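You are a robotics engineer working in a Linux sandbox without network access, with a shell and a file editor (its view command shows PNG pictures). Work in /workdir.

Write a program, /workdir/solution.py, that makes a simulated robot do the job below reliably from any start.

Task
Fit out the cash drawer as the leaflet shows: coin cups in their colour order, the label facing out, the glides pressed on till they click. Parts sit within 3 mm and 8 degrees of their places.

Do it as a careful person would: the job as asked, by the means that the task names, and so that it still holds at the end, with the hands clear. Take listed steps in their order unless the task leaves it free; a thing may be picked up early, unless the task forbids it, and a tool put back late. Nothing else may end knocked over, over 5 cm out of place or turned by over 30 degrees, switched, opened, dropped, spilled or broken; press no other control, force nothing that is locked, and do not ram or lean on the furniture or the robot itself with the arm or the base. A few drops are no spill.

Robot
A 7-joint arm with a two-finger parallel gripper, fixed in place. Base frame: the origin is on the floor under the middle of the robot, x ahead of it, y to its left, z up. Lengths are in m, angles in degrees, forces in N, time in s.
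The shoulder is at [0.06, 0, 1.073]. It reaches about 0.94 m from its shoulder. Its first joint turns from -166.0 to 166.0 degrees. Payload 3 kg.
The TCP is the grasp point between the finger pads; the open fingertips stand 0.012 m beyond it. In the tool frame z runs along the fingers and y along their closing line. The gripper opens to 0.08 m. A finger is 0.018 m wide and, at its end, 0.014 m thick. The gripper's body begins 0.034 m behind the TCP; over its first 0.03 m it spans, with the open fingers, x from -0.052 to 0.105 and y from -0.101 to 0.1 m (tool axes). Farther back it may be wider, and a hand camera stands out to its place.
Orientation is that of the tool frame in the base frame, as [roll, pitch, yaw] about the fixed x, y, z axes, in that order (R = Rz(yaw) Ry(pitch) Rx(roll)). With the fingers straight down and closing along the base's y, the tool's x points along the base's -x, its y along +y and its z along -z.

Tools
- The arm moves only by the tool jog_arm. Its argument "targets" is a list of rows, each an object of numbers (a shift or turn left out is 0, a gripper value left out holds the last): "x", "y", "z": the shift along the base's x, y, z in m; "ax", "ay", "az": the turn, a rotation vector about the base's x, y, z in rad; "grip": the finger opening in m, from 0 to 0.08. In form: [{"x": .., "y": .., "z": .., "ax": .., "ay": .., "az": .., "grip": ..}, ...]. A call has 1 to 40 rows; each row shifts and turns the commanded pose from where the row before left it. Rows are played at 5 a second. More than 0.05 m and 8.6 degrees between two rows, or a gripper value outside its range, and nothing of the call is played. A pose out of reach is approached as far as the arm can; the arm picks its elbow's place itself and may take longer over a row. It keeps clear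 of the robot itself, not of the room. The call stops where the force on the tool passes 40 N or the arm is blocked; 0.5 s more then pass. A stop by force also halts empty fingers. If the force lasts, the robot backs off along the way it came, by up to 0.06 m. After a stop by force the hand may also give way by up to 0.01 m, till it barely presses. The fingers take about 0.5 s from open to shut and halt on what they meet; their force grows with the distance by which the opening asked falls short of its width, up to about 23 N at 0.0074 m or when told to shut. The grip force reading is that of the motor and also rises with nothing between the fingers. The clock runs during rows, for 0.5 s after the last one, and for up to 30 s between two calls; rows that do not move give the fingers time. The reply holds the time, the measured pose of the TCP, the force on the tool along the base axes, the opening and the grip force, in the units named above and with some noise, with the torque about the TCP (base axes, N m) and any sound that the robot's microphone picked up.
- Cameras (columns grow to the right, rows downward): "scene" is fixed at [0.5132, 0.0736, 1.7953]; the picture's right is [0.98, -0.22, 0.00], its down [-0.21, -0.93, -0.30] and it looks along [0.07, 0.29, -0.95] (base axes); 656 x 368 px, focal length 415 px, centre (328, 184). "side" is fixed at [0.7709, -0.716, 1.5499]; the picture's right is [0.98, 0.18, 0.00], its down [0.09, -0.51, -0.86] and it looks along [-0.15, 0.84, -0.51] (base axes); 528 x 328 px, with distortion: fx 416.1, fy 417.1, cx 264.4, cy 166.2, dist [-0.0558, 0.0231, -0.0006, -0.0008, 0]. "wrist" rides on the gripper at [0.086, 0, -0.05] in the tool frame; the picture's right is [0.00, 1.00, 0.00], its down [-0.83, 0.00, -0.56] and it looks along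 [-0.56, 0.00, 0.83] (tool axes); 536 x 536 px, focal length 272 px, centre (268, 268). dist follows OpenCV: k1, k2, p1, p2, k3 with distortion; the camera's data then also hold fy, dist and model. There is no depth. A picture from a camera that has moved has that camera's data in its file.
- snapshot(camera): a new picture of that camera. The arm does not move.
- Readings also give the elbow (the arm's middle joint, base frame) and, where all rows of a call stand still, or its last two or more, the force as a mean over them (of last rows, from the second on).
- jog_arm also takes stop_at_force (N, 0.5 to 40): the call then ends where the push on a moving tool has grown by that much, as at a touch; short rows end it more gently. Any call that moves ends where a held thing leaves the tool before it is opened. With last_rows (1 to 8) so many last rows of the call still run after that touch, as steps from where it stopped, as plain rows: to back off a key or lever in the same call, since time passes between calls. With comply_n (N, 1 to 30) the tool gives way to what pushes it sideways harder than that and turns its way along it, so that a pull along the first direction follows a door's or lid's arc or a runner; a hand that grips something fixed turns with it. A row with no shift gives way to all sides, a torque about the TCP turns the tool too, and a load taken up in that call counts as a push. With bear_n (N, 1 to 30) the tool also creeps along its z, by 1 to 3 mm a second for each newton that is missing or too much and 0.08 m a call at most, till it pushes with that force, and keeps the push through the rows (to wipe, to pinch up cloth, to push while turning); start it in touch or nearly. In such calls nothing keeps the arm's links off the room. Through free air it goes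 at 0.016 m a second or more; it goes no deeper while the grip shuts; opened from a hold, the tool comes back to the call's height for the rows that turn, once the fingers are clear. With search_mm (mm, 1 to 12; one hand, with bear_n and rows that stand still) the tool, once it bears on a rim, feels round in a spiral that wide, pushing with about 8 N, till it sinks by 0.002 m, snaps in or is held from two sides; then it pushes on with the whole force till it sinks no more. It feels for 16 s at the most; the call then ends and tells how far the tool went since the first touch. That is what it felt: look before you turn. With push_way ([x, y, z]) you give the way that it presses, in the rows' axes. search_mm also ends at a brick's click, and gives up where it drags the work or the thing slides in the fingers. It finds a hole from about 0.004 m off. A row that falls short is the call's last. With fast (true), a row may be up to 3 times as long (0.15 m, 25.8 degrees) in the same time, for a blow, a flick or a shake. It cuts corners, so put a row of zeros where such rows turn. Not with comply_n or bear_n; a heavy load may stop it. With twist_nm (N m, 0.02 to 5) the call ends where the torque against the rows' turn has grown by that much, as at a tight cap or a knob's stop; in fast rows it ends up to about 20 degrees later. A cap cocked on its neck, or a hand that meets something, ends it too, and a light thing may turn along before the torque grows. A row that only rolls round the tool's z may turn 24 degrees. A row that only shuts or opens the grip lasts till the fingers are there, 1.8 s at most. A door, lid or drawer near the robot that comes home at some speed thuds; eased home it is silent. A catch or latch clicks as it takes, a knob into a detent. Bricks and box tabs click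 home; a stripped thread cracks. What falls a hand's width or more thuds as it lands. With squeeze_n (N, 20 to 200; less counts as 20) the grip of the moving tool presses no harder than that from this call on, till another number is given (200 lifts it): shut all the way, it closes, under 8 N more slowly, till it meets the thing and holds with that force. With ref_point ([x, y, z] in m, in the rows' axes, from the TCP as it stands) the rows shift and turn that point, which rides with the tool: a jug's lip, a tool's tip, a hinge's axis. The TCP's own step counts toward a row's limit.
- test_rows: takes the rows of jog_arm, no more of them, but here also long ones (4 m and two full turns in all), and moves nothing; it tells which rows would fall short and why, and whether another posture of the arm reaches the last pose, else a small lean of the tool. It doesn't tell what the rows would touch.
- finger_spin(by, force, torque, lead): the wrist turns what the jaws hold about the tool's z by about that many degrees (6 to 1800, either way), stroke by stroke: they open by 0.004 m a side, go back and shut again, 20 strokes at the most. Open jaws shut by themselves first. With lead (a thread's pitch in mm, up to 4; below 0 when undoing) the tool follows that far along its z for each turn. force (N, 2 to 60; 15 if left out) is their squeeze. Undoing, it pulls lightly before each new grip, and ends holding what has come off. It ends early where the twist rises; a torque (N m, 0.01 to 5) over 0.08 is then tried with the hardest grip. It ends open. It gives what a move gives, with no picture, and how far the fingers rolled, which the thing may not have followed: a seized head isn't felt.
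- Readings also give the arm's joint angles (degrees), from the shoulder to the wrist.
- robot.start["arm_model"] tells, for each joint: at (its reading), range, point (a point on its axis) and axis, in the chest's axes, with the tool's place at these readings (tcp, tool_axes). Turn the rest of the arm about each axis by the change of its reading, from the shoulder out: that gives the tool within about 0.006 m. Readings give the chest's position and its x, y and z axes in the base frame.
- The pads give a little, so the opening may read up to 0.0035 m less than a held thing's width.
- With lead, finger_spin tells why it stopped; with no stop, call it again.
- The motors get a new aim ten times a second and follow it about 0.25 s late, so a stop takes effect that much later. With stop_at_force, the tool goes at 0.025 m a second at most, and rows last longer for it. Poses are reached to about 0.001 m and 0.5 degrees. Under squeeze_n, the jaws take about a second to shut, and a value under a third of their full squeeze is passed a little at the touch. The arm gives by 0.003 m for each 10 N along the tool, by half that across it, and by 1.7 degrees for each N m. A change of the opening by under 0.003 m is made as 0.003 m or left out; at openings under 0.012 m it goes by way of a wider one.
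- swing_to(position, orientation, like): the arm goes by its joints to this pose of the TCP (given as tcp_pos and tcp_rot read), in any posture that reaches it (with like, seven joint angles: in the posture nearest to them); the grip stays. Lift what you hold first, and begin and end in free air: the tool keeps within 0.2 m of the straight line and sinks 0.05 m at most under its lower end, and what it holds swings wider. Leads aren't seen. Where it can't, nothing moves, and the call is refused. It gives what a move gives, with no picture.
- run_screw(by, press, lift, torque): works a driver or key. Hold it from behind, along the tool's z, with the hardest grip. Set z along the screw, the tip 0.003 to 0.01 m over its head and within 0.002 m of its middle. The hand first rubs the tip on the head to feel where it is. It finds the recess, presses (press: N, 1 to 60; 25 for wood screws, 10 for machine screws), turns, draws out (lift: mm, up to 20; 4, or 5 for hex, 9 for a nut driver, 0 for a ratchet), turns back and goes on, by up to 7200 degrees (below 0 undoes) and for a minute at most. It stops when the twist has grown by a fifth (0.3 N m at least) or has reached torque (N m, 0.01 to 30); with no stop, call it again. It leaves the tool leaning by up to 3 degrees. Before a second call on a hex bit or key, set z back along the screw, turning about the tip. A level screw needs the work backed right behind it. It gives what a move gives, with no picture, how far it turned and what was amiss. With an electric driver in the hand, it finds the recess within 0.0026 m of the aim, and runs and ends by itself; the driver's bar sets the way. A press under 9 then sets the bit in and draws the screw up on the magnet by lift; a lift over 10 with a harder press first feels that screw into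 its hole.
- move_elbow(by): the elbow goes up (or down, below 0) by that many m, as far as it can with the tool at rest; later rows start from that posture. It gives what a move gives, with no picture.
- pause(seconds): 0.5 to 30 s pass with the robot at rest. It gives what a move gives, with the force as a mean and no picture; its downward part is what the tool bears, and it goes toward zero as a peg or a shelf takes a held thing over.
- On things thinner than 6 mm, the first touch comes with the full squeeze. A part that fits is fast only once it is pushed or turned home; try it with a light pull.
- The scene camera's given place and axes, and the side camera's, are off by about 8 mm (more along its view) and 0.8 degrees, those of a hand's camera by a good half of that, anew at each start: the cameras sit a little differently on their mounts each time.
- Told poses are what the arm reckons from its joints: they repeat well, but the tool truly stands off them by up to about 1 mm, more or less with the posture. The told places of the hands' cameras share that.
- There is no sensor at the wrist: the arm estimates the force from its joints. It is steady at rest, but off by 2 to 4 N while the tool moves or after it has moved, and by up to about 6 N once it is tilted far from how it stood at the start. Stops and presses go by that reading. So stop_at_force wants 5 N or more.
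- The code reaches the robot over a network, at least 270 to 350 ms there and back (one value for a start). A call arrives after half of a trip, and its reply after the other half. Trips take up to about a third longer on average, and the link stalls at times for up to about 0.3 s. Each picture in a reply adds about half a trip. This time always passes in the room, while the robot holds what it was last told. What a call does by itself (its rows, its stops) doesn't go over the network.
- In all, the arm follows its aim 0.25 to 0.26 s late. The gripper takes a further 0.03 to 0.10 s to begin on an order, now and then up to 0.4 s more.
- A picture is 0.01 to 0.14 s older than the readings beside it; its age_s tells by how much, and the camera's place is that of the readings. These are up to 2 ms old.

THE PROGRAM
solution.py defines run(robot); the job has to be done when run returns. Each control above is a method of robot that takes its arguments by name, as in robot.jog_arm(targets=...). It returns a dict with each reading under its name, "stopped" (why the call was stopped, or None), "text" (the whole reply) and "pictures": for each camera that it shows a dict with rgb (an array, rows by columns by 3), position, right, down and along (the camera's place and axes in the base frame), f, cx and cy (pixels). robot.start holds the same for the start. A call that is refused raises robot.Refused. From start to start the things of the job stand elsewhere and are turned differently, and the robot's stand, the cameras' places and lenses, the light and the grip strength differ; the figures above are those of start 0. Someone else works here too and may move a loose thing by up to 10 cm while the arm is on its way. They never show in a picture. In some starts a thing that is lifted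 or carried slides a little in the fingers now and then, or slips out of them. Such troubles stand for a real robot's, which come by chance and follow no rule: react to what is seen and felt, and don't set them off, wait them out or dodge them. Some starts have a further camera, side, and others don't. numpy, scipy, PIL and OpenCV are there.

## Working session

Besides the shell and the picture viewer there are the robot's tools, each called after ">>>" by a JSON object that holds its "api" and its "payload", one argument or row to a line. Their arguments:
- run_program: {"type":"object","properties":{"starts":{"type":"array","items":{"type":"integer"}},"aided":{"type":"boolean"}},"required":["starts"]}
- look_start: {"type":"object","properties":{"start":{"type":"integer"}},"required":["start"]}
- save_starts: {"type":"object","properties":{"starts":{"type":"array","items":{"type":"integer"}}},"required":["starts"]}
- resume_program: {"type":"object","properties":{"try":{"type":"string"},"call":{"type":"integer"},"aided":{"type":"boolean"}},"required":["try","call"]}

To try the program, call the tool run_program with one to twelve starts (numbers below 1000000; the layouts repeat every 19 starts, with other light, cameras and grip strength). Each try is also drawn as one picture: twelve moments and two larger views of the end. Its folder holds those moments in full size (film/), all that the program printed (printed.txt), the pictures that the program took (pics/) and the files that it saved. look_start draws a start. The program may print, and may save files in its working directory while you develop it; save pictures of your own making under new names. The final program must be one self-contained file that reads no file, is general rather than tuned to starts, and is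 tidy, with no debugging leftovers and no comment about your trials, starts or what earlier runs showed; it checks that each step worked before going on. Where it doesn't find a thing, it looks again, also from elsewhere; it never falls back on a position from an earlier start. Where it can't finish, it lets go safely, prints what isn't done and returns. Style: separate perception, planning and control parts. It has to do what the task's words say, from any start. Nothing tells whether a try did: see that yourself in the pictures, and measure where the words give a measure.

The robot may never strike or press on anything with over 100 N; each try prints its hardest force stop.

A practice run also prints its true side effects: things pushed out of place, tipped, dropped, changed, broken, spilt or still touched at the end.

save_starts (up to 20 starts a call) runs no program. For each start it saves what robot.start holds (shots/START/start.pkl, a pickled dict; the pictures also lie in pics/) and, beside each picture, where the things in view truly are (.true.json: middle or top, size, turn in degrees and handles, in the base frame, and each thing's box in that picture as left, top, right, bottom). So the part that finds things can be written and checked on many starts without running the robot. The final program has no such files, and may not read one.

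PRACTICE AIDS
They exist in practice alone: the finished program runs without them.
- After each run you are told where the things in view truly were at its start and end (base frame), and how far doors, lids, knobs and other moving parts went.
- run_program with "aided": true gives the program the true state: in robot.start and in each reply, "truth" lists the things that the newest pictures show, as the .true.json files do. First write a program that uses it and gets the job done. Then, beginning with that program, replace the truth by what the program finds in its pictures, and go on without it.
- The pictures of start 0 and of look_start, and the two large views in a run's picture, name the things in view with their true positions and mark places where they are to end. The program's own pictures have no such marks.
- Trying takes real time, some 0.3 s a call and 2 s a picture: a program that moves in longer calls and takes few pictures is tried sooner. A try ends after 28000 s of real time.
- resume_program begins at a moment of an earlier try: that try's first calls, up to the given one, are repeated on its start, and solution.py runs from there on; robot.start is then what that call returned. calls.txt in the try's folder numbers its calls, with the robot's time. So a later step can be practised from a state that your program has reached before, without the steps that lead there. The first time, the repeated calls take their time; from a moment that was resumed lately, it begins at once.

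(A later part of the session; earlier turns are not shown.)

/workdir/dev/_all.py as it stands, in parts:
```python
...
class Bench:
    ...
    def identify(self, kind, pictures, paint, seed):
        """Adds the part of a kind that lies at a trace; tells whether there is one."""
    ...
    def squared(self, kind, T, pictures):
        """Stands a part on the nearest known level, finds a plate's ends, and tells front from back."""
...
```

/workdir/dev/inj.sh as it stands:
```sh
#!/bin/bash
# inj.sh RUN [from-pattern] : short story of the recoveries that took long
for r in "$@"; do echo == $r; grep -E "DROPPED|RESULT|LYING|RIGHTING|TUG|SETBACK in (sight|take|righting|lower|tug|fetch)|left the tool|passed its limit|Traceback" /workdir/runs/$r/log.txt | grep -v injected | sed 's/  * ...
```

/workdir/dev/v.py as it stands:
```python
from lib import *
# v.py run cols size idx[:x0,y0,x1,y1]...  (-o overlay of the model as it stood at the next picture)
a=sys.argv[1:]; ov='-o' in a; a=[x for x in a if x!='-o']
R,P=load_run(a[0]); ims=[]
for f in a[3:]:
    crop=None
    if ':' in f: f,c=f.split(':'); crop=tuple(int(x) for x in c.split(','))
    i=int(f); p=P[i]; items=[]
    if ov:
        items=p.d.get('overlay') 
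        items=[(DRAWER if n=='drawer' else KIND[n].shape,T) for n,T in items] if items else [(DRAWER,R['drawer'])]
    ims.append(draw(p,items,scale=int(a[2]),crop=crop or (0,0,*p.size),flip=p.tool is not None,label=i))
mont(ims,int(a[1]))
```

```bash
cd /workdir && sed -n '640,815p' runs/026_start13/log.txt | grep -v "pic " | sed "s/  */ /g; s/{'stop_at_force': 8.0}/S8/; s/jog_arm//" | cut -c1-130 | awk 'NR<25 || NR>60' | head -120
```

```text
[633]  23 [310.13 39.32 99.28] F [-1.7, -0.4, 0.3] op 0.0799 
[634]  1 [310.27 39.46 99.38] F [-1.7, -0.8, 0.0] op 0.0239 
 refit note weight True [-0.04 0.6 0.02 -0. -0. 0.05] [(np.float64(0.92), 140), (np.float64(0.93), 142), (np.float64(0.46), 66)] e
[637]  7 S8 [310.27 38.75 68.88] F [-1.6, 0.8, -0.2] op 0.0239 
[638]  4 S8 [309.42 39.32 58.88] F [-0.4, 0.2, 0.6] op 0.0239 
[639]  5 S8 [310.06 38.4 49.48] F [-1.2, -0.1, 0.6] op 0.0239 
[640]  5 S8 [309.85 38.75 42.28] F [-0.1, 0.3, -0.2] op 0.0239 
[641]  1 [309.85 38.75 42.58] F [-0.8, -0.1, 0.2] op 0.014 
[642]  5 [310.55 38.33 62.08] F [-1.6, 0.8, -2.8] op 0.014 
 TAKEN note weight brass [310.22 38.72 12.02 0. -0. -44.15] heading 46 lean 0 [-0.24 0. -0.43 -0. 0.3 0. ]
[643]  18 [ 35.02 84.37 101.78] F [-2.2, 0.5, -1.3] op 0.014 
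 in_hand [-0.49 -0.03 0.05 0.33 0.3 1.02] [(np.float64(0.85), 117)] est-true [-0.35 0.35 -1.08] tilt 0
 drawer_in [ 0.24 -0.49 -0.52] [-0.01 0.06 -0.09] 0.91 212
[646]  5 S8 [37. 83.66 83.08] F [-0.6, -0.9, -0.1] op 0.014 
[647]  5 S8 [36.15 83.8 77.08] F [-0.6, 0.3, -1.4] op 0.014 
[648]  3 S8 [37.07 83.73 77.58] F [-1.1, 0.4, -0.6] op 0.014 
[649]  3 S8 [36.72 83.66 77.78] F [-0.2, 0.0, -1.3] op 0.014 
[650]  29 S8 [37.07 85. 60.28] F [2.1, 0.8, 0.6] op 0.014 stopped in row 16: the force on the tool changed by as much as was asked
[651]  9 [36.86 83.38 84.08] F [-0.2, 0.6, -2.3] op 0.014 
[652]  4 [ 35.87 84.79 102.08] F [-1.1, 0.7, -0.8] op 0.014 
 in_hand [-0.05 -0.9 0.56 -0.88 -0.09 0.3 ] [(np.float64(0.84), 115)] est-true [-0.67 -0.09 -0.71] tilt 2
 drawer_in [ 0.39 -0.38 -0.29] [-0.01 0.06 -0.1 ] 0.81 209
[655]  5 S8 [36.64 83.3 84.48] F [-1.3, 1.3, -0.8] op 0.014 
[656]  5 S8 [36.79 84.01 80.08] F [-1.5, -0.2, -0.1] op 0.014 
[693]  4 S8 [36.29 84.08 84.18] F [-2.1, 0.9, 0.9] op 0.014 
[694]  34 S8 [36.15 84.51 75.18] F [-0.5, -0.7, 0.7] op 0.014 stopped in row 11: the force on the tool changed by as much as was a
[695]  6 [36.43 84.08 90.18] F [-1.3, -0.3, -1.0] op 0.014 
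[696]  2 S8 [37.49 83.16 89.88] F [-1.3, -0.8, -0.6] op 0.014 
[697]  5 S8 [38.06 82.46 83.28] F [-1.1, 0.5, -1.7] op 0.014 
[698]  33 S8 [37.92 83.45 75.08] F [-0.5, 0.9, -0.1] op 0.014 stopped in row 10: the force on the tool changed by as much as was a
[699]  6 [37.56 82.95 90.78] F [-0.7, -0.1, -2.2] op 0.014 
[700]  3 S8 [36.71 82.53 88.98] F [0.3, 0.3, -1.2] op 0.014 
[701]  5 S8 [36.5 82.88 84.08] F [-1.7, -0.2, -0.6] op 0.014 
[702]  34 S8 [36.29 83.66 75.18] F [-1.4, 0.4, 1.2] op 0.014 stopped in row 10: the force on the tool changed by as much as was as
[703]  6 [36.08 82.88 90.38] F [-1.4, 0.6, -1.0] op 0.014 
[704]  3 S8 [38.77 83.73 89.48] F [-0.9, 0.7, -2.9] op 0.014 
[705]  5 S8 [38.13 82.81 83.98] F [-1.1, 0.5, -2.2] op 0.014 
[706]  3 S8 [38.91 83.45 83.88] F [0.2, 1.2, -1.6] op 0.014 
[707]  33 S8 [38.62 83.87 75.18] F [-1.8, 0.8, 0.6] op 0.014 stopped in row 10: the force on the tool changed by as much as was as
[708]  6 [38.84 82.95 90.28] F [-1.2, -0.5, -2.9] op 0.014 
[709]  4 S8 [35.73 83.38 89.48] F [-0.1, -1.1, -1.7] op 0.014 
[710]  5 S8 [35.87 83.38 83.98] F [-0.5, 0.2, -1.8] op 0.014 
[711]  34 S8 [35.37 83.73 75.18] F [-2.6, -0.4, 0.2] op 0.014 stopped in row 10: the force on the tool changed by as much as was a
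[712]  6 [35.44 83.09 90.88] F [-0.4, -0.7, -1.2] op 0.014 
[713]  3 S8 [35.51 84.44 88.38] F [-0.4, -0.6, -0.9] op 0.014 
[714]  5 S8 [37.42 85.5 84.48] F [-0.8, 0.8, -2.1] op 0.014 
[715]  3 S8 [37.56 84.65 83.78] F [-1.7, 0.5, -0.8] op 0.014 
[716]  3 S8 [36.65 84.72 84.38] F [-0.6, 0.9, -0.8] op 0.014 
[717]  34 S8 [37. 85.21 74.98] F [0.6, -0.1, -0.8] op 0.014 stopped in row 11: the force on the tool changed by as much as was ask
[718]  6 [37.14 84.79 91.48] F [-0.9, 1.3, -2.3] op 0.014 
[719]  4 S8 [36.64 81.75 88.48] F [0.9, -0.1, -0.7] op 0.014 
[720]  5 S8 [36.78 81.75 83.98] F [-0.4, -0.1, -1.4] op 0.014 
[721]  34 S8 [37.21 82.46 75.18] F [-1.4, 1.3, -0.8] op 0.014 stopped in row 11: the force on the tool changed by as much as was a
[722]  6 [36.71 81.96 90.18] F [-1.4, 0.7, -1.5] op 0.014 
 SETBACK in lower the note weight does not go in
[723]  17 [311.69 39.18 101.78] F [-0.8, 1.6, -1.6] op 0.014 
 in_hand [-0.21 -1.52 -0.08 -3.48 0.23 0.05] [(np.float64(0.85), 117)] est-true [ 0.27 0.26 -0.89] tilt 4
 drawer_in [-0. 0. 0.] [0. 0. 0.] 0.0 0
[726]  8 S8 [310.55 38.61 62.48] F [-0.1, -0.3, -1.6] op 0.014 
[727]  4 S8 [310.2 38.82 56.38] F [0.0, 0.2, -1.0] op 0.014 
[728]  11 S8 [310.34 38.68 42.18] F [0.3, 0.7, 1.4] op 0.014 
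 INSERTED note weight [-0.27 0.23 0.11 0.14 0.13 -0.04]
[729]  1 [310.13 38.61 40.98] F [-0.1, -1.0, 0.0] op 0.0239 
[730]  5 [310.13 38.47 81.58] F [-0.1, 0.3, -1.2] op 0.0239 
 SET DOWN [310.22 38.72 12.02 0. -0. -44.15]
[731]  4 [310.34 37.83 109.28] F [0.1, 0.8, -0.9] op 0.0239 
[732]  8 [311.04 15.91 214.98] F [-0.2, 0.6, 0.1] op 0.0239 
[733]  1 [310.9 16.05 214.88] F [-0.1, 0.5, 0.0] op 0.0799 
[736]  12 [288.91 33.81 215.18] F [0.6, -0.1, -0.2] op 0.0799 
[739]  28 [330.92 47.08 214.98] F [-1.7, 0.0, 1.1] op 0.0799 
 TRACES [('brass', [244, 5, 22]), ('brass', [308, 38, 41]), ('brass', [203, -53, 19])]
[742]  17 [245.56 12.41 131.98] F [-0.6, 0.0, 0.6] op 0.0799 
[745]  12 [251.92 5.76 131.78] F [-0.2, -0.8, 0.3] op 0.0799 
[748]  28 [236.99 1.31 131.88] F [-1.0, -0.2, -1.0] op 0.0799 
 LYING note weight pics 140 [241. -7. 11.] tilt 112 0.59 74 est-true [-51.56 -32.79 11.18] tilt 0
[751]  17 [308.36 44.62 150.78] F [-0.3, 0.8, 0.3] op 0.0799 
[754]  12 [315.15 39.53 150.58] F [-1.2, 2.0, -0.7] op 0.0799 
[757]  28 [298.53 35.79 150.88] F [-1.0, -0.7, -1.0] op 0.0799 
 LYING note weight pics 143 [310. 38. 32.] tilt 0 0.94 433 est-true [-0.54 -0.29 0.1 ] tilt 0
 REVIEW note weight [310. 38.] [('', [310, 38, 12])] missing ['note weight']
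[760]  17 [309.43 -81.95 215.78] F [-0.3, -0.2, -0.3] op 0.0799 
[763]  12 [285.89 -63.91 215.58] F [-1.2, 0.3, 1.1] op 0.0799 
[766]  28 [327.62 -50.92 214.98] F [-1.8, 0.9, 0.0] op 0.0799 
 TRACES [('brass', [205, -47, 17]), ('brass', [249, 6, 25]), ('brass', [240, -8, 64])]
[769]  17 [206.21 -39.19 126.58] F [0.1, -0.4, -0.1] op 0.0799 
[772]  12 [213. -46.4 126.58] F [0.8, 1.9, -1.4] op 0.0799 
[775]  28 [197.09 -50.57 126.58] F [-0.9, -0.4, 0.0] op 0.0799 
 LYING note weight pics 149 [203. -45. 14.] tilt 96 0.5 110 est-true [-73.32 -63.02 -46.84] tilt 0
[778]  17 [249.8 14.81 135.68] F [-1.1, -0.3, -0.6] op 0.0799 
[781]  12 [256.94 6.54 133.98] F [-1.1, 0.2, -1.3] op 0.0799 
[784]  28 [240.96 2.59 134.68] F [-0.2, 0.8, 0.2] op 0.0799 
 LYING note weight pics 152 [245. 3. 14.] tilt 164 0.59 89 est-true [-22.38 11.82 -24.35] tilt 0
[787]  17 [240.88 -0.46 173.28] F [-0.8, 0.7, -1.8] op 0.0799 
[790]  12 [248.16 -6.89 173.58] F [-0.2, 0.7, 0.4] op 0.0799 
[793]  28 [231.68 -10.92 173.38] F [-3.0, 1.6, 0.2] op 0.0799 
 LYING note weight pics 155 [241. -3. 44.] tilt 126 0.44 102 est-true [-28.41 -43.21 22.2 ] tilt 0
 REVIEW note weight [308. -60.] [('', [310, 38, 12])] missing ['note weight']
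[796]  23 [309.85 37.62 97.38] F [-0.7, 0.1, -0.4] op 0.0799 
[797]  1 [309.63 37.69 97.48] F [-0.9, 0.1, -0.3] op 0.0238 
 refit note weight True [-0.04 0.1 0.22 -0. -0. 0.07] [(np.float64(0.93), 142), (np.float64(0.93), 142), (np.float64(0.42), 60)] e
[800]  6 S8 [310.69 38.19 69.68] F [0.1, 1.3, -0.8] op 0.0238 
[801]  5 S8 [310.06 38.96 58.28] F [-0.8, 0.3, -0.7] op 0.0238 
[802]  5 S8 [309.21 38.12 50.08] F [-1.5, 0.0, 0.7] op 0.0238 
[803]  5 S8 [310.06 38.68 42.28] F [-2.3, 0.0, 0.2] op 0.0238 
[804]  1 [310.06 38.68 42.28] F [-2.3, 0.3, 0.2] op 0.014 
[805]  5 [310.27 38.33 62.58] F [-0.6, 1.2, -2.1] op 0.014 
 TAKEN note weight brass [309.82 38.5 12.22 0. -0. -44.04] heading 46 lean 0 [ 0.29 0. -0.94 -0. 0.1 -0. ]
[806]  18 [ 35.51 85. 101.58] F [-1.0, -1.1, -1.0] op 0.014 
 in_hand [-0.4 0.4 0.2 0.69 0.26 0.28] [(np.float64(0.86), 113)] est-true [-0.57 0.03 -1.02] tilt 0
 drawer_in [0. 0. 0.] [0. 0. 0.] 0.19 45
[809]  5 S8 [36.22 85.28 83.08] F [-1.1, 0.2, 1.1] op 0.014 
[810]  5 S8 [35.8 85.14 83.18] F [-2.0, 0.6, 0.8] op 0.014 stopped in row 5: the force on the tool changed by as much as was asked
```

```bash
cd /workdir && python dev/v.py 026_start13 3 430 -o 57:150,150,400,400 58:150,150,400,400 59:150,150,400,400; for s in 2 8; do N=16 dev/inj.sh 026_start$s; done
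```

```text
== 026_start2
 LYING glide pics 187 [-158 -91 58] tilt 86 0.6 107 true tilt 180
  righting the fallen glide can't be gripped where it lies
  tug the glide is hemmed in
 LYING glide pics 193 [-170 50 6] tilt 77 0.95 89 true tilt 180
 LYING glide pics 199 [-154 -87 57] tilt 85 0.59 88 true tilt 180
  righting the fallen glide can't be gripped where it lies
  tug the glide is hemmed in
 LYING glide pics 205 [-170 50 7] tilt 91 0.81 92 true tilt 180
 LYING glide pics 211 [-154 -93 55] tilt 94 0.7 105 true tilt 180
 LYING glide pics 214 [-170 50 6] tilt 76 0.91 82 true tilt 180
  righting the fallen glide can't be gripped where it lies
  tug the glide is hemmed in
 LYING glide pics 220 [-164 51 -2] tilt 83 0.76 38 true tilt 180
 LYING glide pics 226 [-170 50 6] tilt 74 0.81 99 true tilt 180
  righting the fallen glide can't be gripped where it lies
  tug the glide is hemmed in
RESULT LOST glide True the glide is hemmed in 454
 LYING glide pics 331 [-160 52 -2] tilt 75 0.72 38 true tilt 180
 LYING glide pics 337 [-158 -91 58] tilt 86 0.6 105 true tilt 180
 LYING glide pics 340 [-170 50 7] tilt 77 0.9 84 true tilt 180
  righting the fallen glide can't be gripped where it lies
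  tug the glide is hemmed in
 LYING glide pics 346 [-171 49 8] tilt 83 0.82 107 true tilt 180
  righting the fallen glide can't be gripped where it lies
  tug the glide is hemmed in
 LYING glide pics 352 [-170 49 6] tilt 176 0.99 70 true tilt 180
 LYING glide pics 358 [-153 -91 60] tilt 66 0.58 130 true tilt 180
 LYING glide pics 361 [-170 50 5] tilt 80 0.89 87 true tilt 180
  righting the fallen glide can't be gripped where it lies
  tug the glide is hemmed in
 LYING glide pics 367 [-159 48 27] tilt 100 0.78 31 true tilt 180
 LYING glide pics 373 [-156 -89 58] tilt 86 0.55 89 true tilt 180
 LYING glide pics 376 [-170 50 6] tilt 79 0.88 82 true tilt 180
RESULT LOST glide True no glide was found 383
quick: W:69 W:73 W:51 W:53 C:87 C:53 C:87 C:53 lock:56 glide:109 glide:105
== 026_start8
 DROPPED W [-108 84 102] row 28 of 28
 LYING W pics 26 [-92 65 25] tilt 0 0.89 378 true tilt 0
  fetch the W can't be gripped where it is
 TUG W [-92 65 55] [-7 -7 0]
 LYING W pics 32 [-97 60 26] tilt 0 0.89 405 true tilt 0
  lower the W does not go in
 LYING W pics 43 [255 -9 6] tilt 50 0.78 62 true tilt 0
 LYING W pics 46 [302 -92 32] tilt 0 0.97 448 true tilt 0
  lower the W does not go in
 LYING W pics 57 [255 -3 5] tilt 52 0.64 56 true tilt 0
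 LYING W pics 60 [251 -67 14] tilt 63 0.6 70 true tilt 0
 LYING W pics 63 [302 -42 32] tilt 0 0.96 447 true tilt 0
  lower the W does not go in
 LYING W pics 74 [250 -73 9] tilt 88 0.56 86 true tilt 0
 LYING W pics 77 [325 10 31] tilt 0 0.95 434 true tilt 0
  fetch the W can't be gripped where it is
RESULT ok W True 493
 DROPPED W [167 -22 119] row 11 of 24
 LYING W pics 93 [228 -5 35] tilt 94 0.57 215 true tilt 0
 LYING W pics 96 [255 4 20] tilt 77 0.57 225 true tilt 0
 LYING W pics 99 [264 4 12] tilt 83 0.55 204 true tilt 0
 LYING W pics 102 [227 0 12] tilt 87 0.54 223 true tilt 0
 LYING W pics 108 [203 -4 15] tilt 116 0.53 113 true tilt 14
 LYING W pics 111 [204 -50 34] tilt 15 0.81 357 true tilt 14
 RIGHTING W tilt 15 at [-0 0 26] w 14 leans 8 8 left 2 [ 345 -113 39]
 LYING W pics 117 [273 -6 26] tilt 154 0.56 59 true tilt 0
 LYING W pics 120 [ 346 -111 31] tilt 0 0.91 415 true tilt 0
RESULT ok W True 157
 DROPPED lock [ 101 -161 133] row 5 of 9
 LYING lock pics 205 [ 111 -156 7] tilt 89 0.97 372 true tilt 90
 RIGHTING lock tilt 89 at [-0 3 22] w 30 leans 16 28 left 77 [-245 -110 35]
  take the fingers met something over the lock
 LYING lock pics 211 [ 111 -156 7] tilt 88 0.93 441 true tilt 90
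 RIGHTING lock tilt 88 at [ 0 -6 18] w 30 leans 16 28 left 76 [-249 -113 35]
 LYING lock pics 217 [-248 -110 26] tilt 156 0.74 156 true tilt 90
 LYING lock pics 223 [-235 -127 55] tilt 127 0.61 181 true tilt 90
 LYING lock pics 229 [-248 -109 23] tilt 101 0.65 275 true tilt 90
 LYING lock pics 235 [-248 -113 37] tilt 135 0.76 189 true tilt 90
 RIGHTING lock tilt 135 at [1 3 6] w 30 leans 16 48 left 71 [-257 -108 33]
 LYING lock pics 241 [-233 -131 27] tilt 94 0.93 373 true tilt 90
 RIGHTING lock tilt 94 at [ 0 9 21] w 30 leans 24 48 left 22 [-254 -110 44]
 LYING lock pics 247 [-251 -112 33] tilt 0 0.9 472 true tilt 0
RESULT ok lock True 239
quick: W:71 W:79 C:87 C:53 C:54 C:53 glide:57 glide:58 glide:98 glide:57
```

View /workdir/view/a.png

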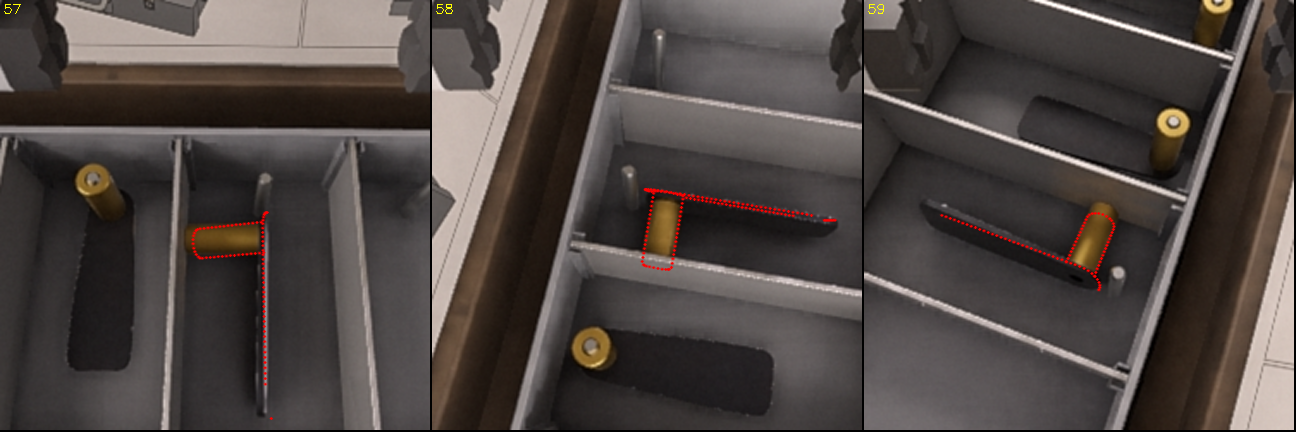

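```bash
cd /workdir && N=9 dev/inj.sh 026_start3; grep -n -B7 -A3 "left the tool" runs/026_start3/log.txt | sed "s/  */ /g; s/{'stop_at_force': 8.0}/S8/; s/jog_arm//" | cut -c1-150 | head -30
```

```text
== 026_start3
  fetch the cross divider can't be gripped where it is
 TUG cross divider [176 -41 61] [14 14 0]
RESULT LOST cross divider False no cross divider was found 89
 LYING W pics 93 [53 10 17] tilt 94 0.71 233 true tilt 97
 LYING W pics 99 [212 -24 23] tilt 120 0.5 78 true tilt 0
 LYING W pics 102 [256 -11 -1] tilt 43 0.64 53 true tilt 0
 LYING W pics 105 [72 -0 59] tilt 20 0.35 154 true tilt 97
 DROPPED W [305 -12 119] row 3 of 22
 LYING W pics 112 [53 10 17] tilt 93 0.65 213 true tilt 97
 LYING W pics 115 [303 9 33] tilt 0 0.94 430 true tilt 0
 LYING W pics 121 [204 -25 20] tilt 134 0.52 89 true tilt 0
 LYING W pics 124 [262 -13 33] tilt 35 0.55 69 true tilt 0
RESULT ok W True 162
 LYING W pics 135 [53 10 16] tilt 94 0.7 229 true tilt 97
 LYING W pics 141 [207 -17 21] tilt 138 0.46 84 true tilt 97
 DROPPED W [280 39 119] row 4 of 18
 LYING W pics 148 [53 9 17] tilt 93 0.63 207 true tilt 97
 LYING W pics 151 [302 42 32] tilt 0 0.93 432 true tilt 0
 LYING W pics 157 [205 -21 22] tilt 144 0.49 81 true tilt 97
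 LYING W pics 160 [73 -3 61] tilt 14 0.33 152 true tilt 97
 LYING W pics 169 [52 8 17] tilt 93 0.61 198 true tilt 97
 LYING W pics 172 [203 -22 13] tilt 92 0.66 111 true tilt 97
RESULT ok W True 185
  fetch the W can't be gripped where it is
  tug the W is hemmed in
 LYING W pics 184 [53 7 17] tilt 93 0.63 206 true tilt 97
 LYING W pics 187 [208 -10 27] tilt 150 0.45 80 true tilt 97
 LYING W pics 193 [205 -19 21] tilt 134 0.48 83 true tilt 97
 LYING W pics 199 [53 7 17] tilt 93 0.66 213 true tilt 97
 LYING W pics 202 [213 -10 14] tilt 81 0.51 120 true tilt 97
 LYING W pics 208 [53 7 17] tilt 93 0.63 205 true tilt 97
 LYING W pics 211 [208 -16 26] tilt 151 0.5 86 true tilt 97
RESULT LOST W True no note weight was found 164
 DROPPED lock [ 111 -195 111] row 2 of 9
 LYING lock pics 285 [ 110 -195 21] tilt 0 0.88 465 true tilt 0
  lower the lock does not go in
 LYING lock pics 296 [ 110 -195 21] tilt 0 0.9 487 true tilt 0
  lower the lock does not go in
 LYING lock pics 307 [ 110 -195 21] tilt 0 0.87 467 true tilt 0
  lower the lock does not go in
 LYING lock pics 319 [ 110 -195 21] tilt 0 0.9 486 true tilt 0
  lower the lock does not go in
RESULT LOST lock True the lock does not go in 819
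  take the fingers missed the glide
  fetch the fingers missed the glide
 LYING glide pics 377 [-370 -155 36] tilt 15 0.85 120 true tilt 0
  take the fingers missed the glide
  fetch the fingers missed the glide
 LYING glide pics 384 [-378 -102 20] tilt 0 0.88 198 true tilt 0
  take the fingers missed the glide
  fetch the fingers missed the glide
 LYING glide pics 391 [-364 16 26] tilt 0 0.88 204 true tilt 0
RESULT LOST glide True the fingers missed the glide 371
  take the fingers missed the glide
  fetch the fingers missed the glide
 LYING glide pics 460 [-267 72 26] tilt 100 0.94 166 true tilt 0
 RIGHTING glide tilt 100 at [-9 -1 5] w 16 leans 24 48 left 28 [-258 48 33]
  take the fingers missed the glide
 LYING glide pics 466 [-267 71 26] tilt 0 0.85 194 true tilt 0
  take the fingers missed the glide
  fetch the fingers missed the glide
 LYING glide pics 473 [-377 -104 24] tilt 0 0.88 199 true tilt 0
RESULT LOST glide True the fingers missed the glide 359
  take the fingers missed the glide
  fetch the fingers missed the glide
 LYING glide pics 532 [-267 71 26] tilt 12 0.89 201 true tilt 0
 RIGHTING glide tilt 12 at [ 1 1 12] w 16 leans 0 12 left 4 [-249 51 32]
  take the fingers missed the glide
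 LYING glide pics 538 [-267 69 31] tilt 15 0.95 213 true tilt 0
 LYING glide pics 541 [-368 22 16] tilt 82 0.97 171 true tilt 0
  righting the fallen glide can't be gripped where it lies
 TUG glide [-367 21 36] [-35 0 0]
RESULT LOST glide True the fingers missed the glide 421
 LYING glide pics 627 [-269 75 19] tilt 73 0.99 164 true tilt 0
  righting the fallen glide can't be gripped where it lies
 TUG glide [-268 74 40] [ 0 35 0]
 LYING glide pics 633 [-267 73 24] tilt 0 0.9 202 true tilt 0
  take the fingers missed the glide
  fetch the fingers missed the glide
 LYING glide pics 640 [-267 74 23] tilt 0 0.88 199 true tilt 0
  take the fingers missed the glide
  fetch the fingers missed the glide
RESULT LOST glide True the fingers missed the glide 358
quick: W:73 C:54 C:87 C:53 C:53
80-[67]  6 S8 [-212.44 -74.16 59.45] F [0.3, -0.2, 1.5] op 0.015 
81-[68]  5 S8 [-211.66 -74.23 48.75] F [0.7, 0.5, 1.8] op 0.015 
82-[69]  5 S8 [-211.87 -74.16 38.85] F [0.4, 0.4, 0.3] op 0.015 
83-[70]  5 S8 [-212.01 -74.59 33.05] F [0.6, 0.4, 1.0] op 0.015 
84-[71]  1 [-212.08 -74.52 33.25] F [1.1, 0.2, 0.5] op 0.002 
85-[72]  5 [-212.08 -75.08 53.05] F [1.1, -0.2, -1.2] op 0.002 
86- TAKEN cross divider None [-211.68 -54.63 5. 0. 0. 90.01] heading 90 lean 0 [ 0.11 0. 0.24 0. -0.1 0. ]
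87:[73]  12 [-210.24 -74.66 115.45] F [1.0, 0.6, -0.3] op 0.0 stopped in row 4: the held thing left the tool; the commanded pose is now the measured o
88- SETBACK in travel the arm was stopped on its way
89- SETBACK in lower the arm was stopped on its way
90-[74]  1 [-210.39 -74.66 115.35] F [0.7, 0.7, -0.2] op 0.0 
--
104-[89]  6 S8 [-252.1 -74.76 59.25] F [1.0, -0.3, 0.5] op 0.015 
105-[90]  5 S8 [-251.96 -74.76 49.45] F [1.5, -0.1, -0.1] op 0.015 
106-[91]  4 S8 [-251.96 -74.9 39.25] F [1.0, 1.2, 0.6] op 0.015 
107-[92]  5 S8 [-252.18 -74.27 32.85] F [0.6, -0.4, 1.8] op 0.015 
108-[93]  1 [-252.03 -74.27 32.95] F [0.6, -0.2, 1.8] op 0.002 
109-[94]  5 [-251.61 -75.11 52.85] F [0.5, -0.2, -1.6] op 0.002 
110- TAKEN cross divider None [-251.84 -54.59 5.03 0. -0. 90.04] heading 90 lean 0 [ 0.33 0. -0.09 0. 0.3 0. ]
111:[95]  14 [-133.63 -39.02 116.05] F [0.2, -1.1, 0.1] op 0.0 stopped in row 10: the held thing left the tool; the commanded pose is now the measured
112- SETBACK in travel the arm was stopped on its way
113- SETBACK in lower the arm was stopped on its way
114-[96]  1 [-133.98 -39.09 116.05] F [0.5, -0.6, -0.1] op 0.0 
--
1089-[1096]  6 S8 [231.83 -86.81 71.85] F [-0.2, 0.6, 0.5] op 0.015 
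1090-[1097]  4 S8 [231.97 -86.81 62.45] F [1.1, 1.3, 0.0] op 0.015 
1091-[1098]  5 S8 [232.53 -87.09 51.95] F [-0.2, 0.4, 1.1] op 0.015 
1092-[1099]  5 S8 [231.33 -86.88 46.15] F [0.1, 0.1, 0.4] op 0.015 
1093-[1100]  1 [231.33 -86.88 46.05] F [0.1, 0.2, 0.4] op 0.003 
1094-[1101]  5 [231.83 -86.95 66.05] F [0.0, 0.8, -0.8] op 0.003 
```

```bash
cd /workdir && f=runs/026_start3/log.txt; n=$(grep -n "missed the glide" $f | head -1 | cut -d: -f1); sed -n "$((n-12)),$((n))p" $f | sed "s/  */ /g; s/{'stop_at_force': 8.0}/S8/; s/jog_arm//; s/np.float64//g" | cut -c1-170; echo; n=$(grep -n "lock does not" $f | head -1 | cut -d: -f1); sed -n "$((n-110)),$((n))p" $f | grep -E "in_hand|drawer_in|TAKEN|stopped" | head -8 | sed "s/  */ /g; s/{'stop_at_force': 8.0}/S8/; s/jog_arm//; s/np.float64//g" | cut -c1-150; grep -n "drawer_in" $f | awk '{print $1,$(NF-1)}' | tr '\n' ' ' | cut -c1-600; sed -n '88,135p' $f | grep -E "pic|REVIEW|TRACE" | cut -c1-110
```

```text
 SECURE pull True [0. 0. 0. 0. 0. 0.]
RESULT ok pull False 25
[2015]  12 [-245.38 -147.74 92.45] F [0.6, 1.2, -0.6] op 0.05 out of reach, approached as far as the arm can: row 8 (row 8: joint 1, 2 at its end (1 is at the shoulder); 
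[2016]  1 [-245.31 -147.95 92.35] F [0.5, 1.1, -0.8] op 0.026 
[2018] pic 373 t=5068.2 q=[163.7, -98.7, -92.0, 130.2, -97.2, 94.0, 47.1]
 refit glide True [-1.44 1.01 0.23 -0. 0. -0. ] [((0.95), 72), ((0.95), 72), ((0.46), 35)] est-true [-0.89 0.86 -1.02] tilt 0
[2019]  27 S8 [-245.31 -147.95 92.35] F [0.5, 1.0, -0.8] op 0.026 out of reach, approached as far as the arm can: row 1 (row 1: joint 1, 2 at its end (1 is at the shoulde
[2020]  27 S8 [-245.46 -149.23 92.25] F [0.5, 1.2, 0.1] op 0.026 out of reach, approached as far as the arm can: row 1 (row 1: joint 1, 2 at its end (1 is at the shoulder
[2021]  28 S8 [-246.52 -148.59 91.55] F [1.0, 0.3, -1.3] op 0.026 out of reach, approached as far as the arm can: row 1 (row 1: joint 1, 2 at its end (1 is at the shoulde
[2022]  28 S8 [-246.52 -148.59 91.65] F [1.0, 0.3, -1.3] op 0.026 out of reach, approached as far as the arm can: row 1 (row 1: joint 1, 2 at its end (1 is at the shoulde
[2023]  1 [-246.52 -148.59 91.65] F [1.0, 0.3, -1.3] op 0.0 
[2024]  1 [-246.52 -148.59 91.55] F [1.0, 0.3, -1.3] op 0.026 
 SETBACK in take the fingers missed the glide

 TAKEN lock brass [ 109.98 -194.93 5.1 0. -0. 179.45] heading 0 lean 0 [-0.02 0. 0.44 0. -0.1 0. ]
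 in_hand [ 0.81 -0.54 0.19 -0.25 -0.04 -0.14] [((0.89), 59)] est-true [ 0.23 -5.5 -1.53] tilt 1
 drawer_in [-0.32 -0.33 0.18] [-0.1 0.06 -0.01] 0.85 357
[1193]  22 S8 [ 88.83 -110.86 85.65] F [-1.3, 1.2, 0.4] op 0.0034 stopped in row 12: the force on the tool changed by as much as was asked; the comman
 in_hand [0.2 0.34 0.01 0.1 0.1 0.08] [((0.83), 54)] est-true [ 0.49 -5.69 -1.26] tilt 0
 drawer_in [-0.26 -0.2 0.04] [-0.1 0.06 -0. ] 0.83 350
[1203]  25 S8 [ 88.62 -110.65 85.55] F [0.0, -0.1, 1.5] op 0.0034 stopped in row 15: the force on the tool changed by as much as was asked; the comman
[1210]  24 S8 [ 88.9 -110.79 85.65] F [0.6, 0.8, 1.3] op 0.0034 stopped in row 15: the force on the tool changed by as much as was asked; the commande
61: 0.94 145: 0.86 236: 0.87 396: 0.96 407: 0.96 530: 0.0 551: 0.97 561: 0.98 670: 0.79 680: 0.78 726: 0.84 736: 0.81 925: 0.91 935: 0.93 1015: 0.91 1025: 0.91 1073: 0.92 1083: 0.9 1130: 0.99 1141: 0.95 1189: 0.85 1197: 0.83 1234: 0.93 1299: 0.95 1340: 0.88 1349: 0.85 1377: 0.88 1449: 0.99 1491: 0.83 1503: 0.84 1539: 0.81 1609: 0.99 1619: 0.99 1674: 0.82 1690: 0.8 1724: 0.81 1790: 0.99 1997: 0.91 2027: 0.62 
[78] pic 17 t=167.2 q=[53.8, 14.3, 5.7, 115.8, 2.9, 64.6, 12.9]
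[81] pic 18 t=172.7 q=[49.4, 11.6, 12.1, 121.7, -20.9, 52.9, -60.3]
[84] pic 19 t=180.2 q=[57.3, 11.0, 1.5, 123.6, 20.7, 46.4, 79.4]
  TRACES []
  REVIEW cross divider [-210.  -75.] [('', [-292, -55, 5]), ('', [-252, -55, 5]), ('', [-212, -57, 5])] missin
[88] pic 20 t=193.6 q=[56.9, 26.5, 6.7, 122.4, -6.2, 31.8, 23.2]
[100] pic 21 t=212.4 q=[44.0, 17.8, 7.9, 110.8, -0.5, 66.6, 7.1]
[103] pic 22 t=217.9 q=[38.7, 14.6, 14.8, 118.1, -23.5, 52.0, -66.9]
[106] pic 23 t=225.5 q=[44.0, 14.6, 6.5, 118.1, 18.0, 50.0, 73.1]
  TRACES []
  REVIEW cross divider [-134.  -39.] [('', [-292, -55, 5]), ('', [-212, -57, 5])] missing ['cross divider']
[109] pic 24 t=237.2 q=[53.9, 24.5, 16.8, 102.0, -0.6, 67.7, 25.5]
[112] pic 25 t=242.6 q=[49.1, 23.7, 24.5, 105.6, -26.4, 62.5, -48.4]
[115] pic 26 t=250.0 q=[57.8, 20.6, 11.2, 110.1, 14.4, 49.6, 83.7]
  TRACES []
  REVIEW cross divider [-325.  -50.] [('', [-292, -55, 5]), ('', [-212, -57, 5])] missing ['cross divider']
[119] pic 27 t=262.5 q=[54.4, 28.9, 12.9, 119.2, -11.4, 33.2, 30.6]
```

```bash
cd /workdir && python dev/v.py 026_start3 3 480 21 22 23 285:170,170,370,370 286:170,170,370,370 287:170,170,370,370; grep "pic " runs/026_start3/log.txt | awk -F'q=' '{split($2,a,","); printf "%d ", a[3]}' | cut -c1-1500
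```

```text
3 3 3 3 -18 -17 -30 -14 -7 5 10 17 19 22 2 -17 2 5 12 1 6 7 14 6 16 24 11 12 8 10 18 5 12 20 7 0 5 5 10 4 3 10 23 30 18 17 13 14 8 24 7 1 18 24 32 19 6 1 22 7 1 17 15 24 7 13 13 15 29 36 22 35 40 52 10 4 10 -3 3 -3 13 -3 -9 10 -3 -9 10 12 1 2 3 13 -3 0 -6 11 -6 -12 8 -6 -12 7 -7 -15 6 -4 -12 6 5 -11 -18 3 -8 -15 2 -12 -19 0 -14 -21 -1 -14 -21 -2 -16 -23 -3 -19 -19 -3 -11 -12 -12 -3 -20 -14 -22 -3 -23 -29 -7 -22 -28 -9 -3 -23 -28 -7 -21 -28 -11 -22 -29 -9 -30 -36 -15 -28 -35 -15 -28 -37 -19 -12 -26 -25 -29 -35 -16 -31 -38 -21 -35 -41 -22 -33 -42 -22 -33 -32 -31 -35 -42 -25 -38 -44 -28 -41 -46 -29 -50 -57 -35 -48 -54 -38 -54 -46 -62 -48 -54 -39 -52 -55 -41 -90 -98 -94 -54 -58 -47 -59 -63 -52 -59 -61 -51 -64 -69 -60 -68 -64 -71 -75 -79 -65 -66 -68 -60 -66 -67 -59 -24 -17 -5 -38 -48 -55 -35 -46 -51 -34 -45 -47 -45 -61 -69 -76 -61 -64 -69 -59 -58 -65 -42 -54 -59 -39 -58 -54 -51 -46 -51 -55 -40 -48 -52 -39 -47 -56 -54 -55 -66 -72 -54 -58 -63 -49 -61 -60 -59 -75 -90 -93 -104 -72 -77 -72 -76 -51 -50 -48 -71 -97 -96 -120 -121 -125 -107 -127 -106 -106 -106 -118 -85 -83 -81 -107 -110 -97 -115 -104 -103 -104 -115 -114 -85 -84 -81 -105 -108 -97 -112 -102 -102 -103 -115 -85 -84 -81 -110 -113 -101 -90 -90 -84 -109 -112 -101 -89 -90 -84 -108 -111 -100 -90 -91 -85 -107 -110 -100 -89 -90 -84 -107 -109 -99 -89 -90 -84 -107 -109 -99 -89 -90 -84 -106 -109 -99 -100 -102 -105 -107 -92 -89 -91 -91 -90 -90 -92 -91 -90 -92 -92 -92 -91 -92 -91 -91 -91 -91 -91 -91 -91 -91 -92 -91 -90 -90 -91 -91 -91 -91
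```

View /workdir/view/a.png

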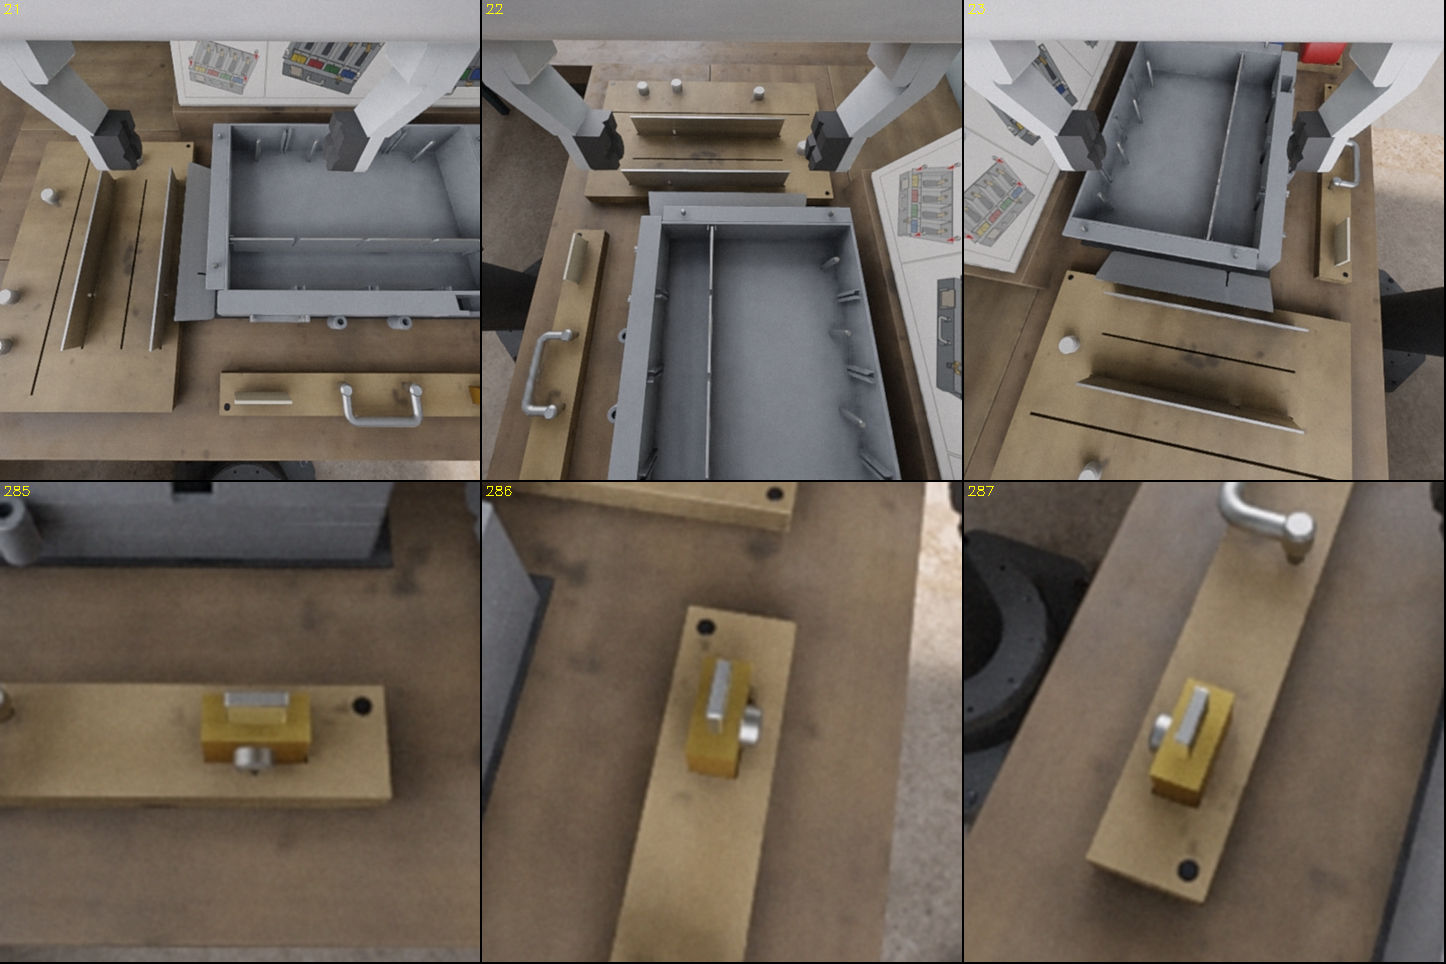

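```bash
cd /workdir
cat src/40_drawer.py; f=runs/026_start8/log.txt; n=$(grep -n "TUG" $f | head -1 | cut -d: -f1); sed -n "$n,$((n+110))p" $f | grep -E "bear_n|refit|in_hand|TAKEN|stopped|SETB" | head -12 | sed "s/  */ /g; s/{'stop_at_force': 8.0}/S8/; s/jog_arm//; s/np.float64//g" | cut -c1-140
```

```text
# ----------------------------------------------------------------------------
# Perception: the drawer, and the true seat of the hand camera
# ----------------------------------------------------------------------------

POSTURE_ERROR = np.repeat([0.4, 0.05], 3)


def spot_drawer(pictures, shoulder):
    """Rough poses of whatever looks like the drawer within the arm's reach, the likeliest first."""
    region = (shoulder[0] - 850, shoulder[0] + 850, shoulder[1] - 850, shoulder[1] + 850)
    found = []
    for picture in pictures:
        levels = shoulder[2] - np.arange(250, 450, 40)
        for _, T in sweep([picture], DRAWER, np.eye(4), region, levels, np.arange(0, 360, 3), 7, 1.4, count=4, apart=(15, 15)):
            T, fit = settle([picture], DRAWER, T, (10, 10, 30, 0, 0, 3), reaches=(4, 3, 2, 2))
            if fit.support > 0.7 and fit.count > 300:
                found.append((fit.support, T))
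    return [T for _, T in sorted(found, key=lambda item: -item[0])]


def sight_drawer(picture, drawer, prior, others=(), reaches=(4, 2.5, 2)):
    """Where the drawer seems to be in one picture; the fit's parameters are the camera's displacement."""
    seen = inverse(picture.camera) @ drawer

    def placement(x):
        return [picture.camera @ inverse(offset(x)) @ seen]

    fit = fit_edges([(picture, DRAWER, others)], placement, prior, reaches=reaches)
    return placement(fit.x)[0], fit


def catch_drawer(picture, guess, room):
    """Like sight_drawer, from a guess that may be off by room."""
    tries = sweep([picture], DRAWER, guess, (-room, room, -room, room), span(room, 6), span(room / 10, 1), 3, 2.0, count=3)
    sights = [sight_drawer(picture, T, np.repeat([10, 1.0], 3), reaches=(6, 4, 2.5, 2)) for _, T in tries]
    sights = [sight for sight in sights if sight[1].support > 0.55 and sight[1].count > 80]
    return max(sights, key=lambda sight: sight[1].support, default=None)


def calibrate(sights, guess):
    """The camera mount's correction and the drawer's pose that explain (picture, seen pose, fit) best."""
    scales = [np.linalg.cholesky(np.linalg.inv(3 * fit.covariance + np.diag(POSTURE_ERROR ** 2))).T for *_, fit in sights]

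    def misfit(x):
        rows = [x[:6] / (6, 6, 12, 0.6, 0.6, 0.6)]
        for (picture, seen, _), scale in zip(sights, scales):
            camera = guess @ upright(*x[6:]) @ inverse(seen) @ picture.camera
            error = inverse(camera) @ picture.told @ offset(x[:6])
            rows.append(scale @ np.r_[error[:3, 3], turn_of(error)])
        return np.concatenate(rows)

    x = least_squares(misfit, least_squares(misfit, np.zeros(10)).x, loss="soft_l1", f_scale=2.0).x
    return offset(x[:6]), guess @ upright(*x[6:])
[171]  12 S8 [-92.12 65.59 56.28] F [-0.1, -0.9, 0.0] op 0.0 stopped in row 10: the force on the tool changed by as much as was asked; the c
[172]  6 {'bear_n': 8.0} [-97.35 59.5 55.88] F [2.4, -2.2, 8.6] op 0.0 
 refit note weight True [-0.15 -0.17 0.74 -0. -0. 0.03] [((0.93), 142), ((0.93), 142), ((0.52), 79)] est-true [0.15 1.22 0.81] tilt 0
 TAKEN note weight brass [298.93 -92.41 12.74 -0. -0. 85.19] heading 175 lean 0 [ 0.15 0. 0.04 -0. -0. 0. ]
 in_hand [-0.08 0.97 -0.37 0.48 0.03 -1.08] [((0.91), 118)] est-true [ 0.22 0.63 -0.17] tilt 0
[208]  29 S8 [-107.63 83.75 74.58] F [0.3, -0.5, 1.4] op 0.0139 stopped in row 7: the force on the tool changed by as much as was asked; the
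 in_hand [-0.16 0.7 -0.32 -0.29 0.03 0. ] [((0.91), 118)] est-true [ 0.37 1.38 -0.9 ] tilt 1
[215]  31 S8 [-108.05 83.46 74.78] F [0.5, -0.6, 1.5] op 0.0139 stopped in row 9: the force on the tool changed by as much as was asked; the
[219]  31 S8 [-107.27 83.54 74.58] F [1.0, 0.1, 1.6] op 0.0139 stopped in row 9: the force on the tool changed by as much as was asked; the 
[224]  31 S8 [-107.91 83.32 74.68] F [1.5, -1.5, 2.3] op 0.0139 stopped in row 9: the force on the tool changed by as much as was asked; the
[228]  31 S8 [-108.05 83.89 74.68] F [0.1, -0.1, 1.1] op 0.0139 stopped in row 9: the force on the tool changed by as much as was asked; the
[232]  31 S8 [-107.91 83.04 74.58] F [1.1, -0.6, 1.1] op 0.0139 stopped in row 9: the force on the tool changed by as much as was asked; the
```

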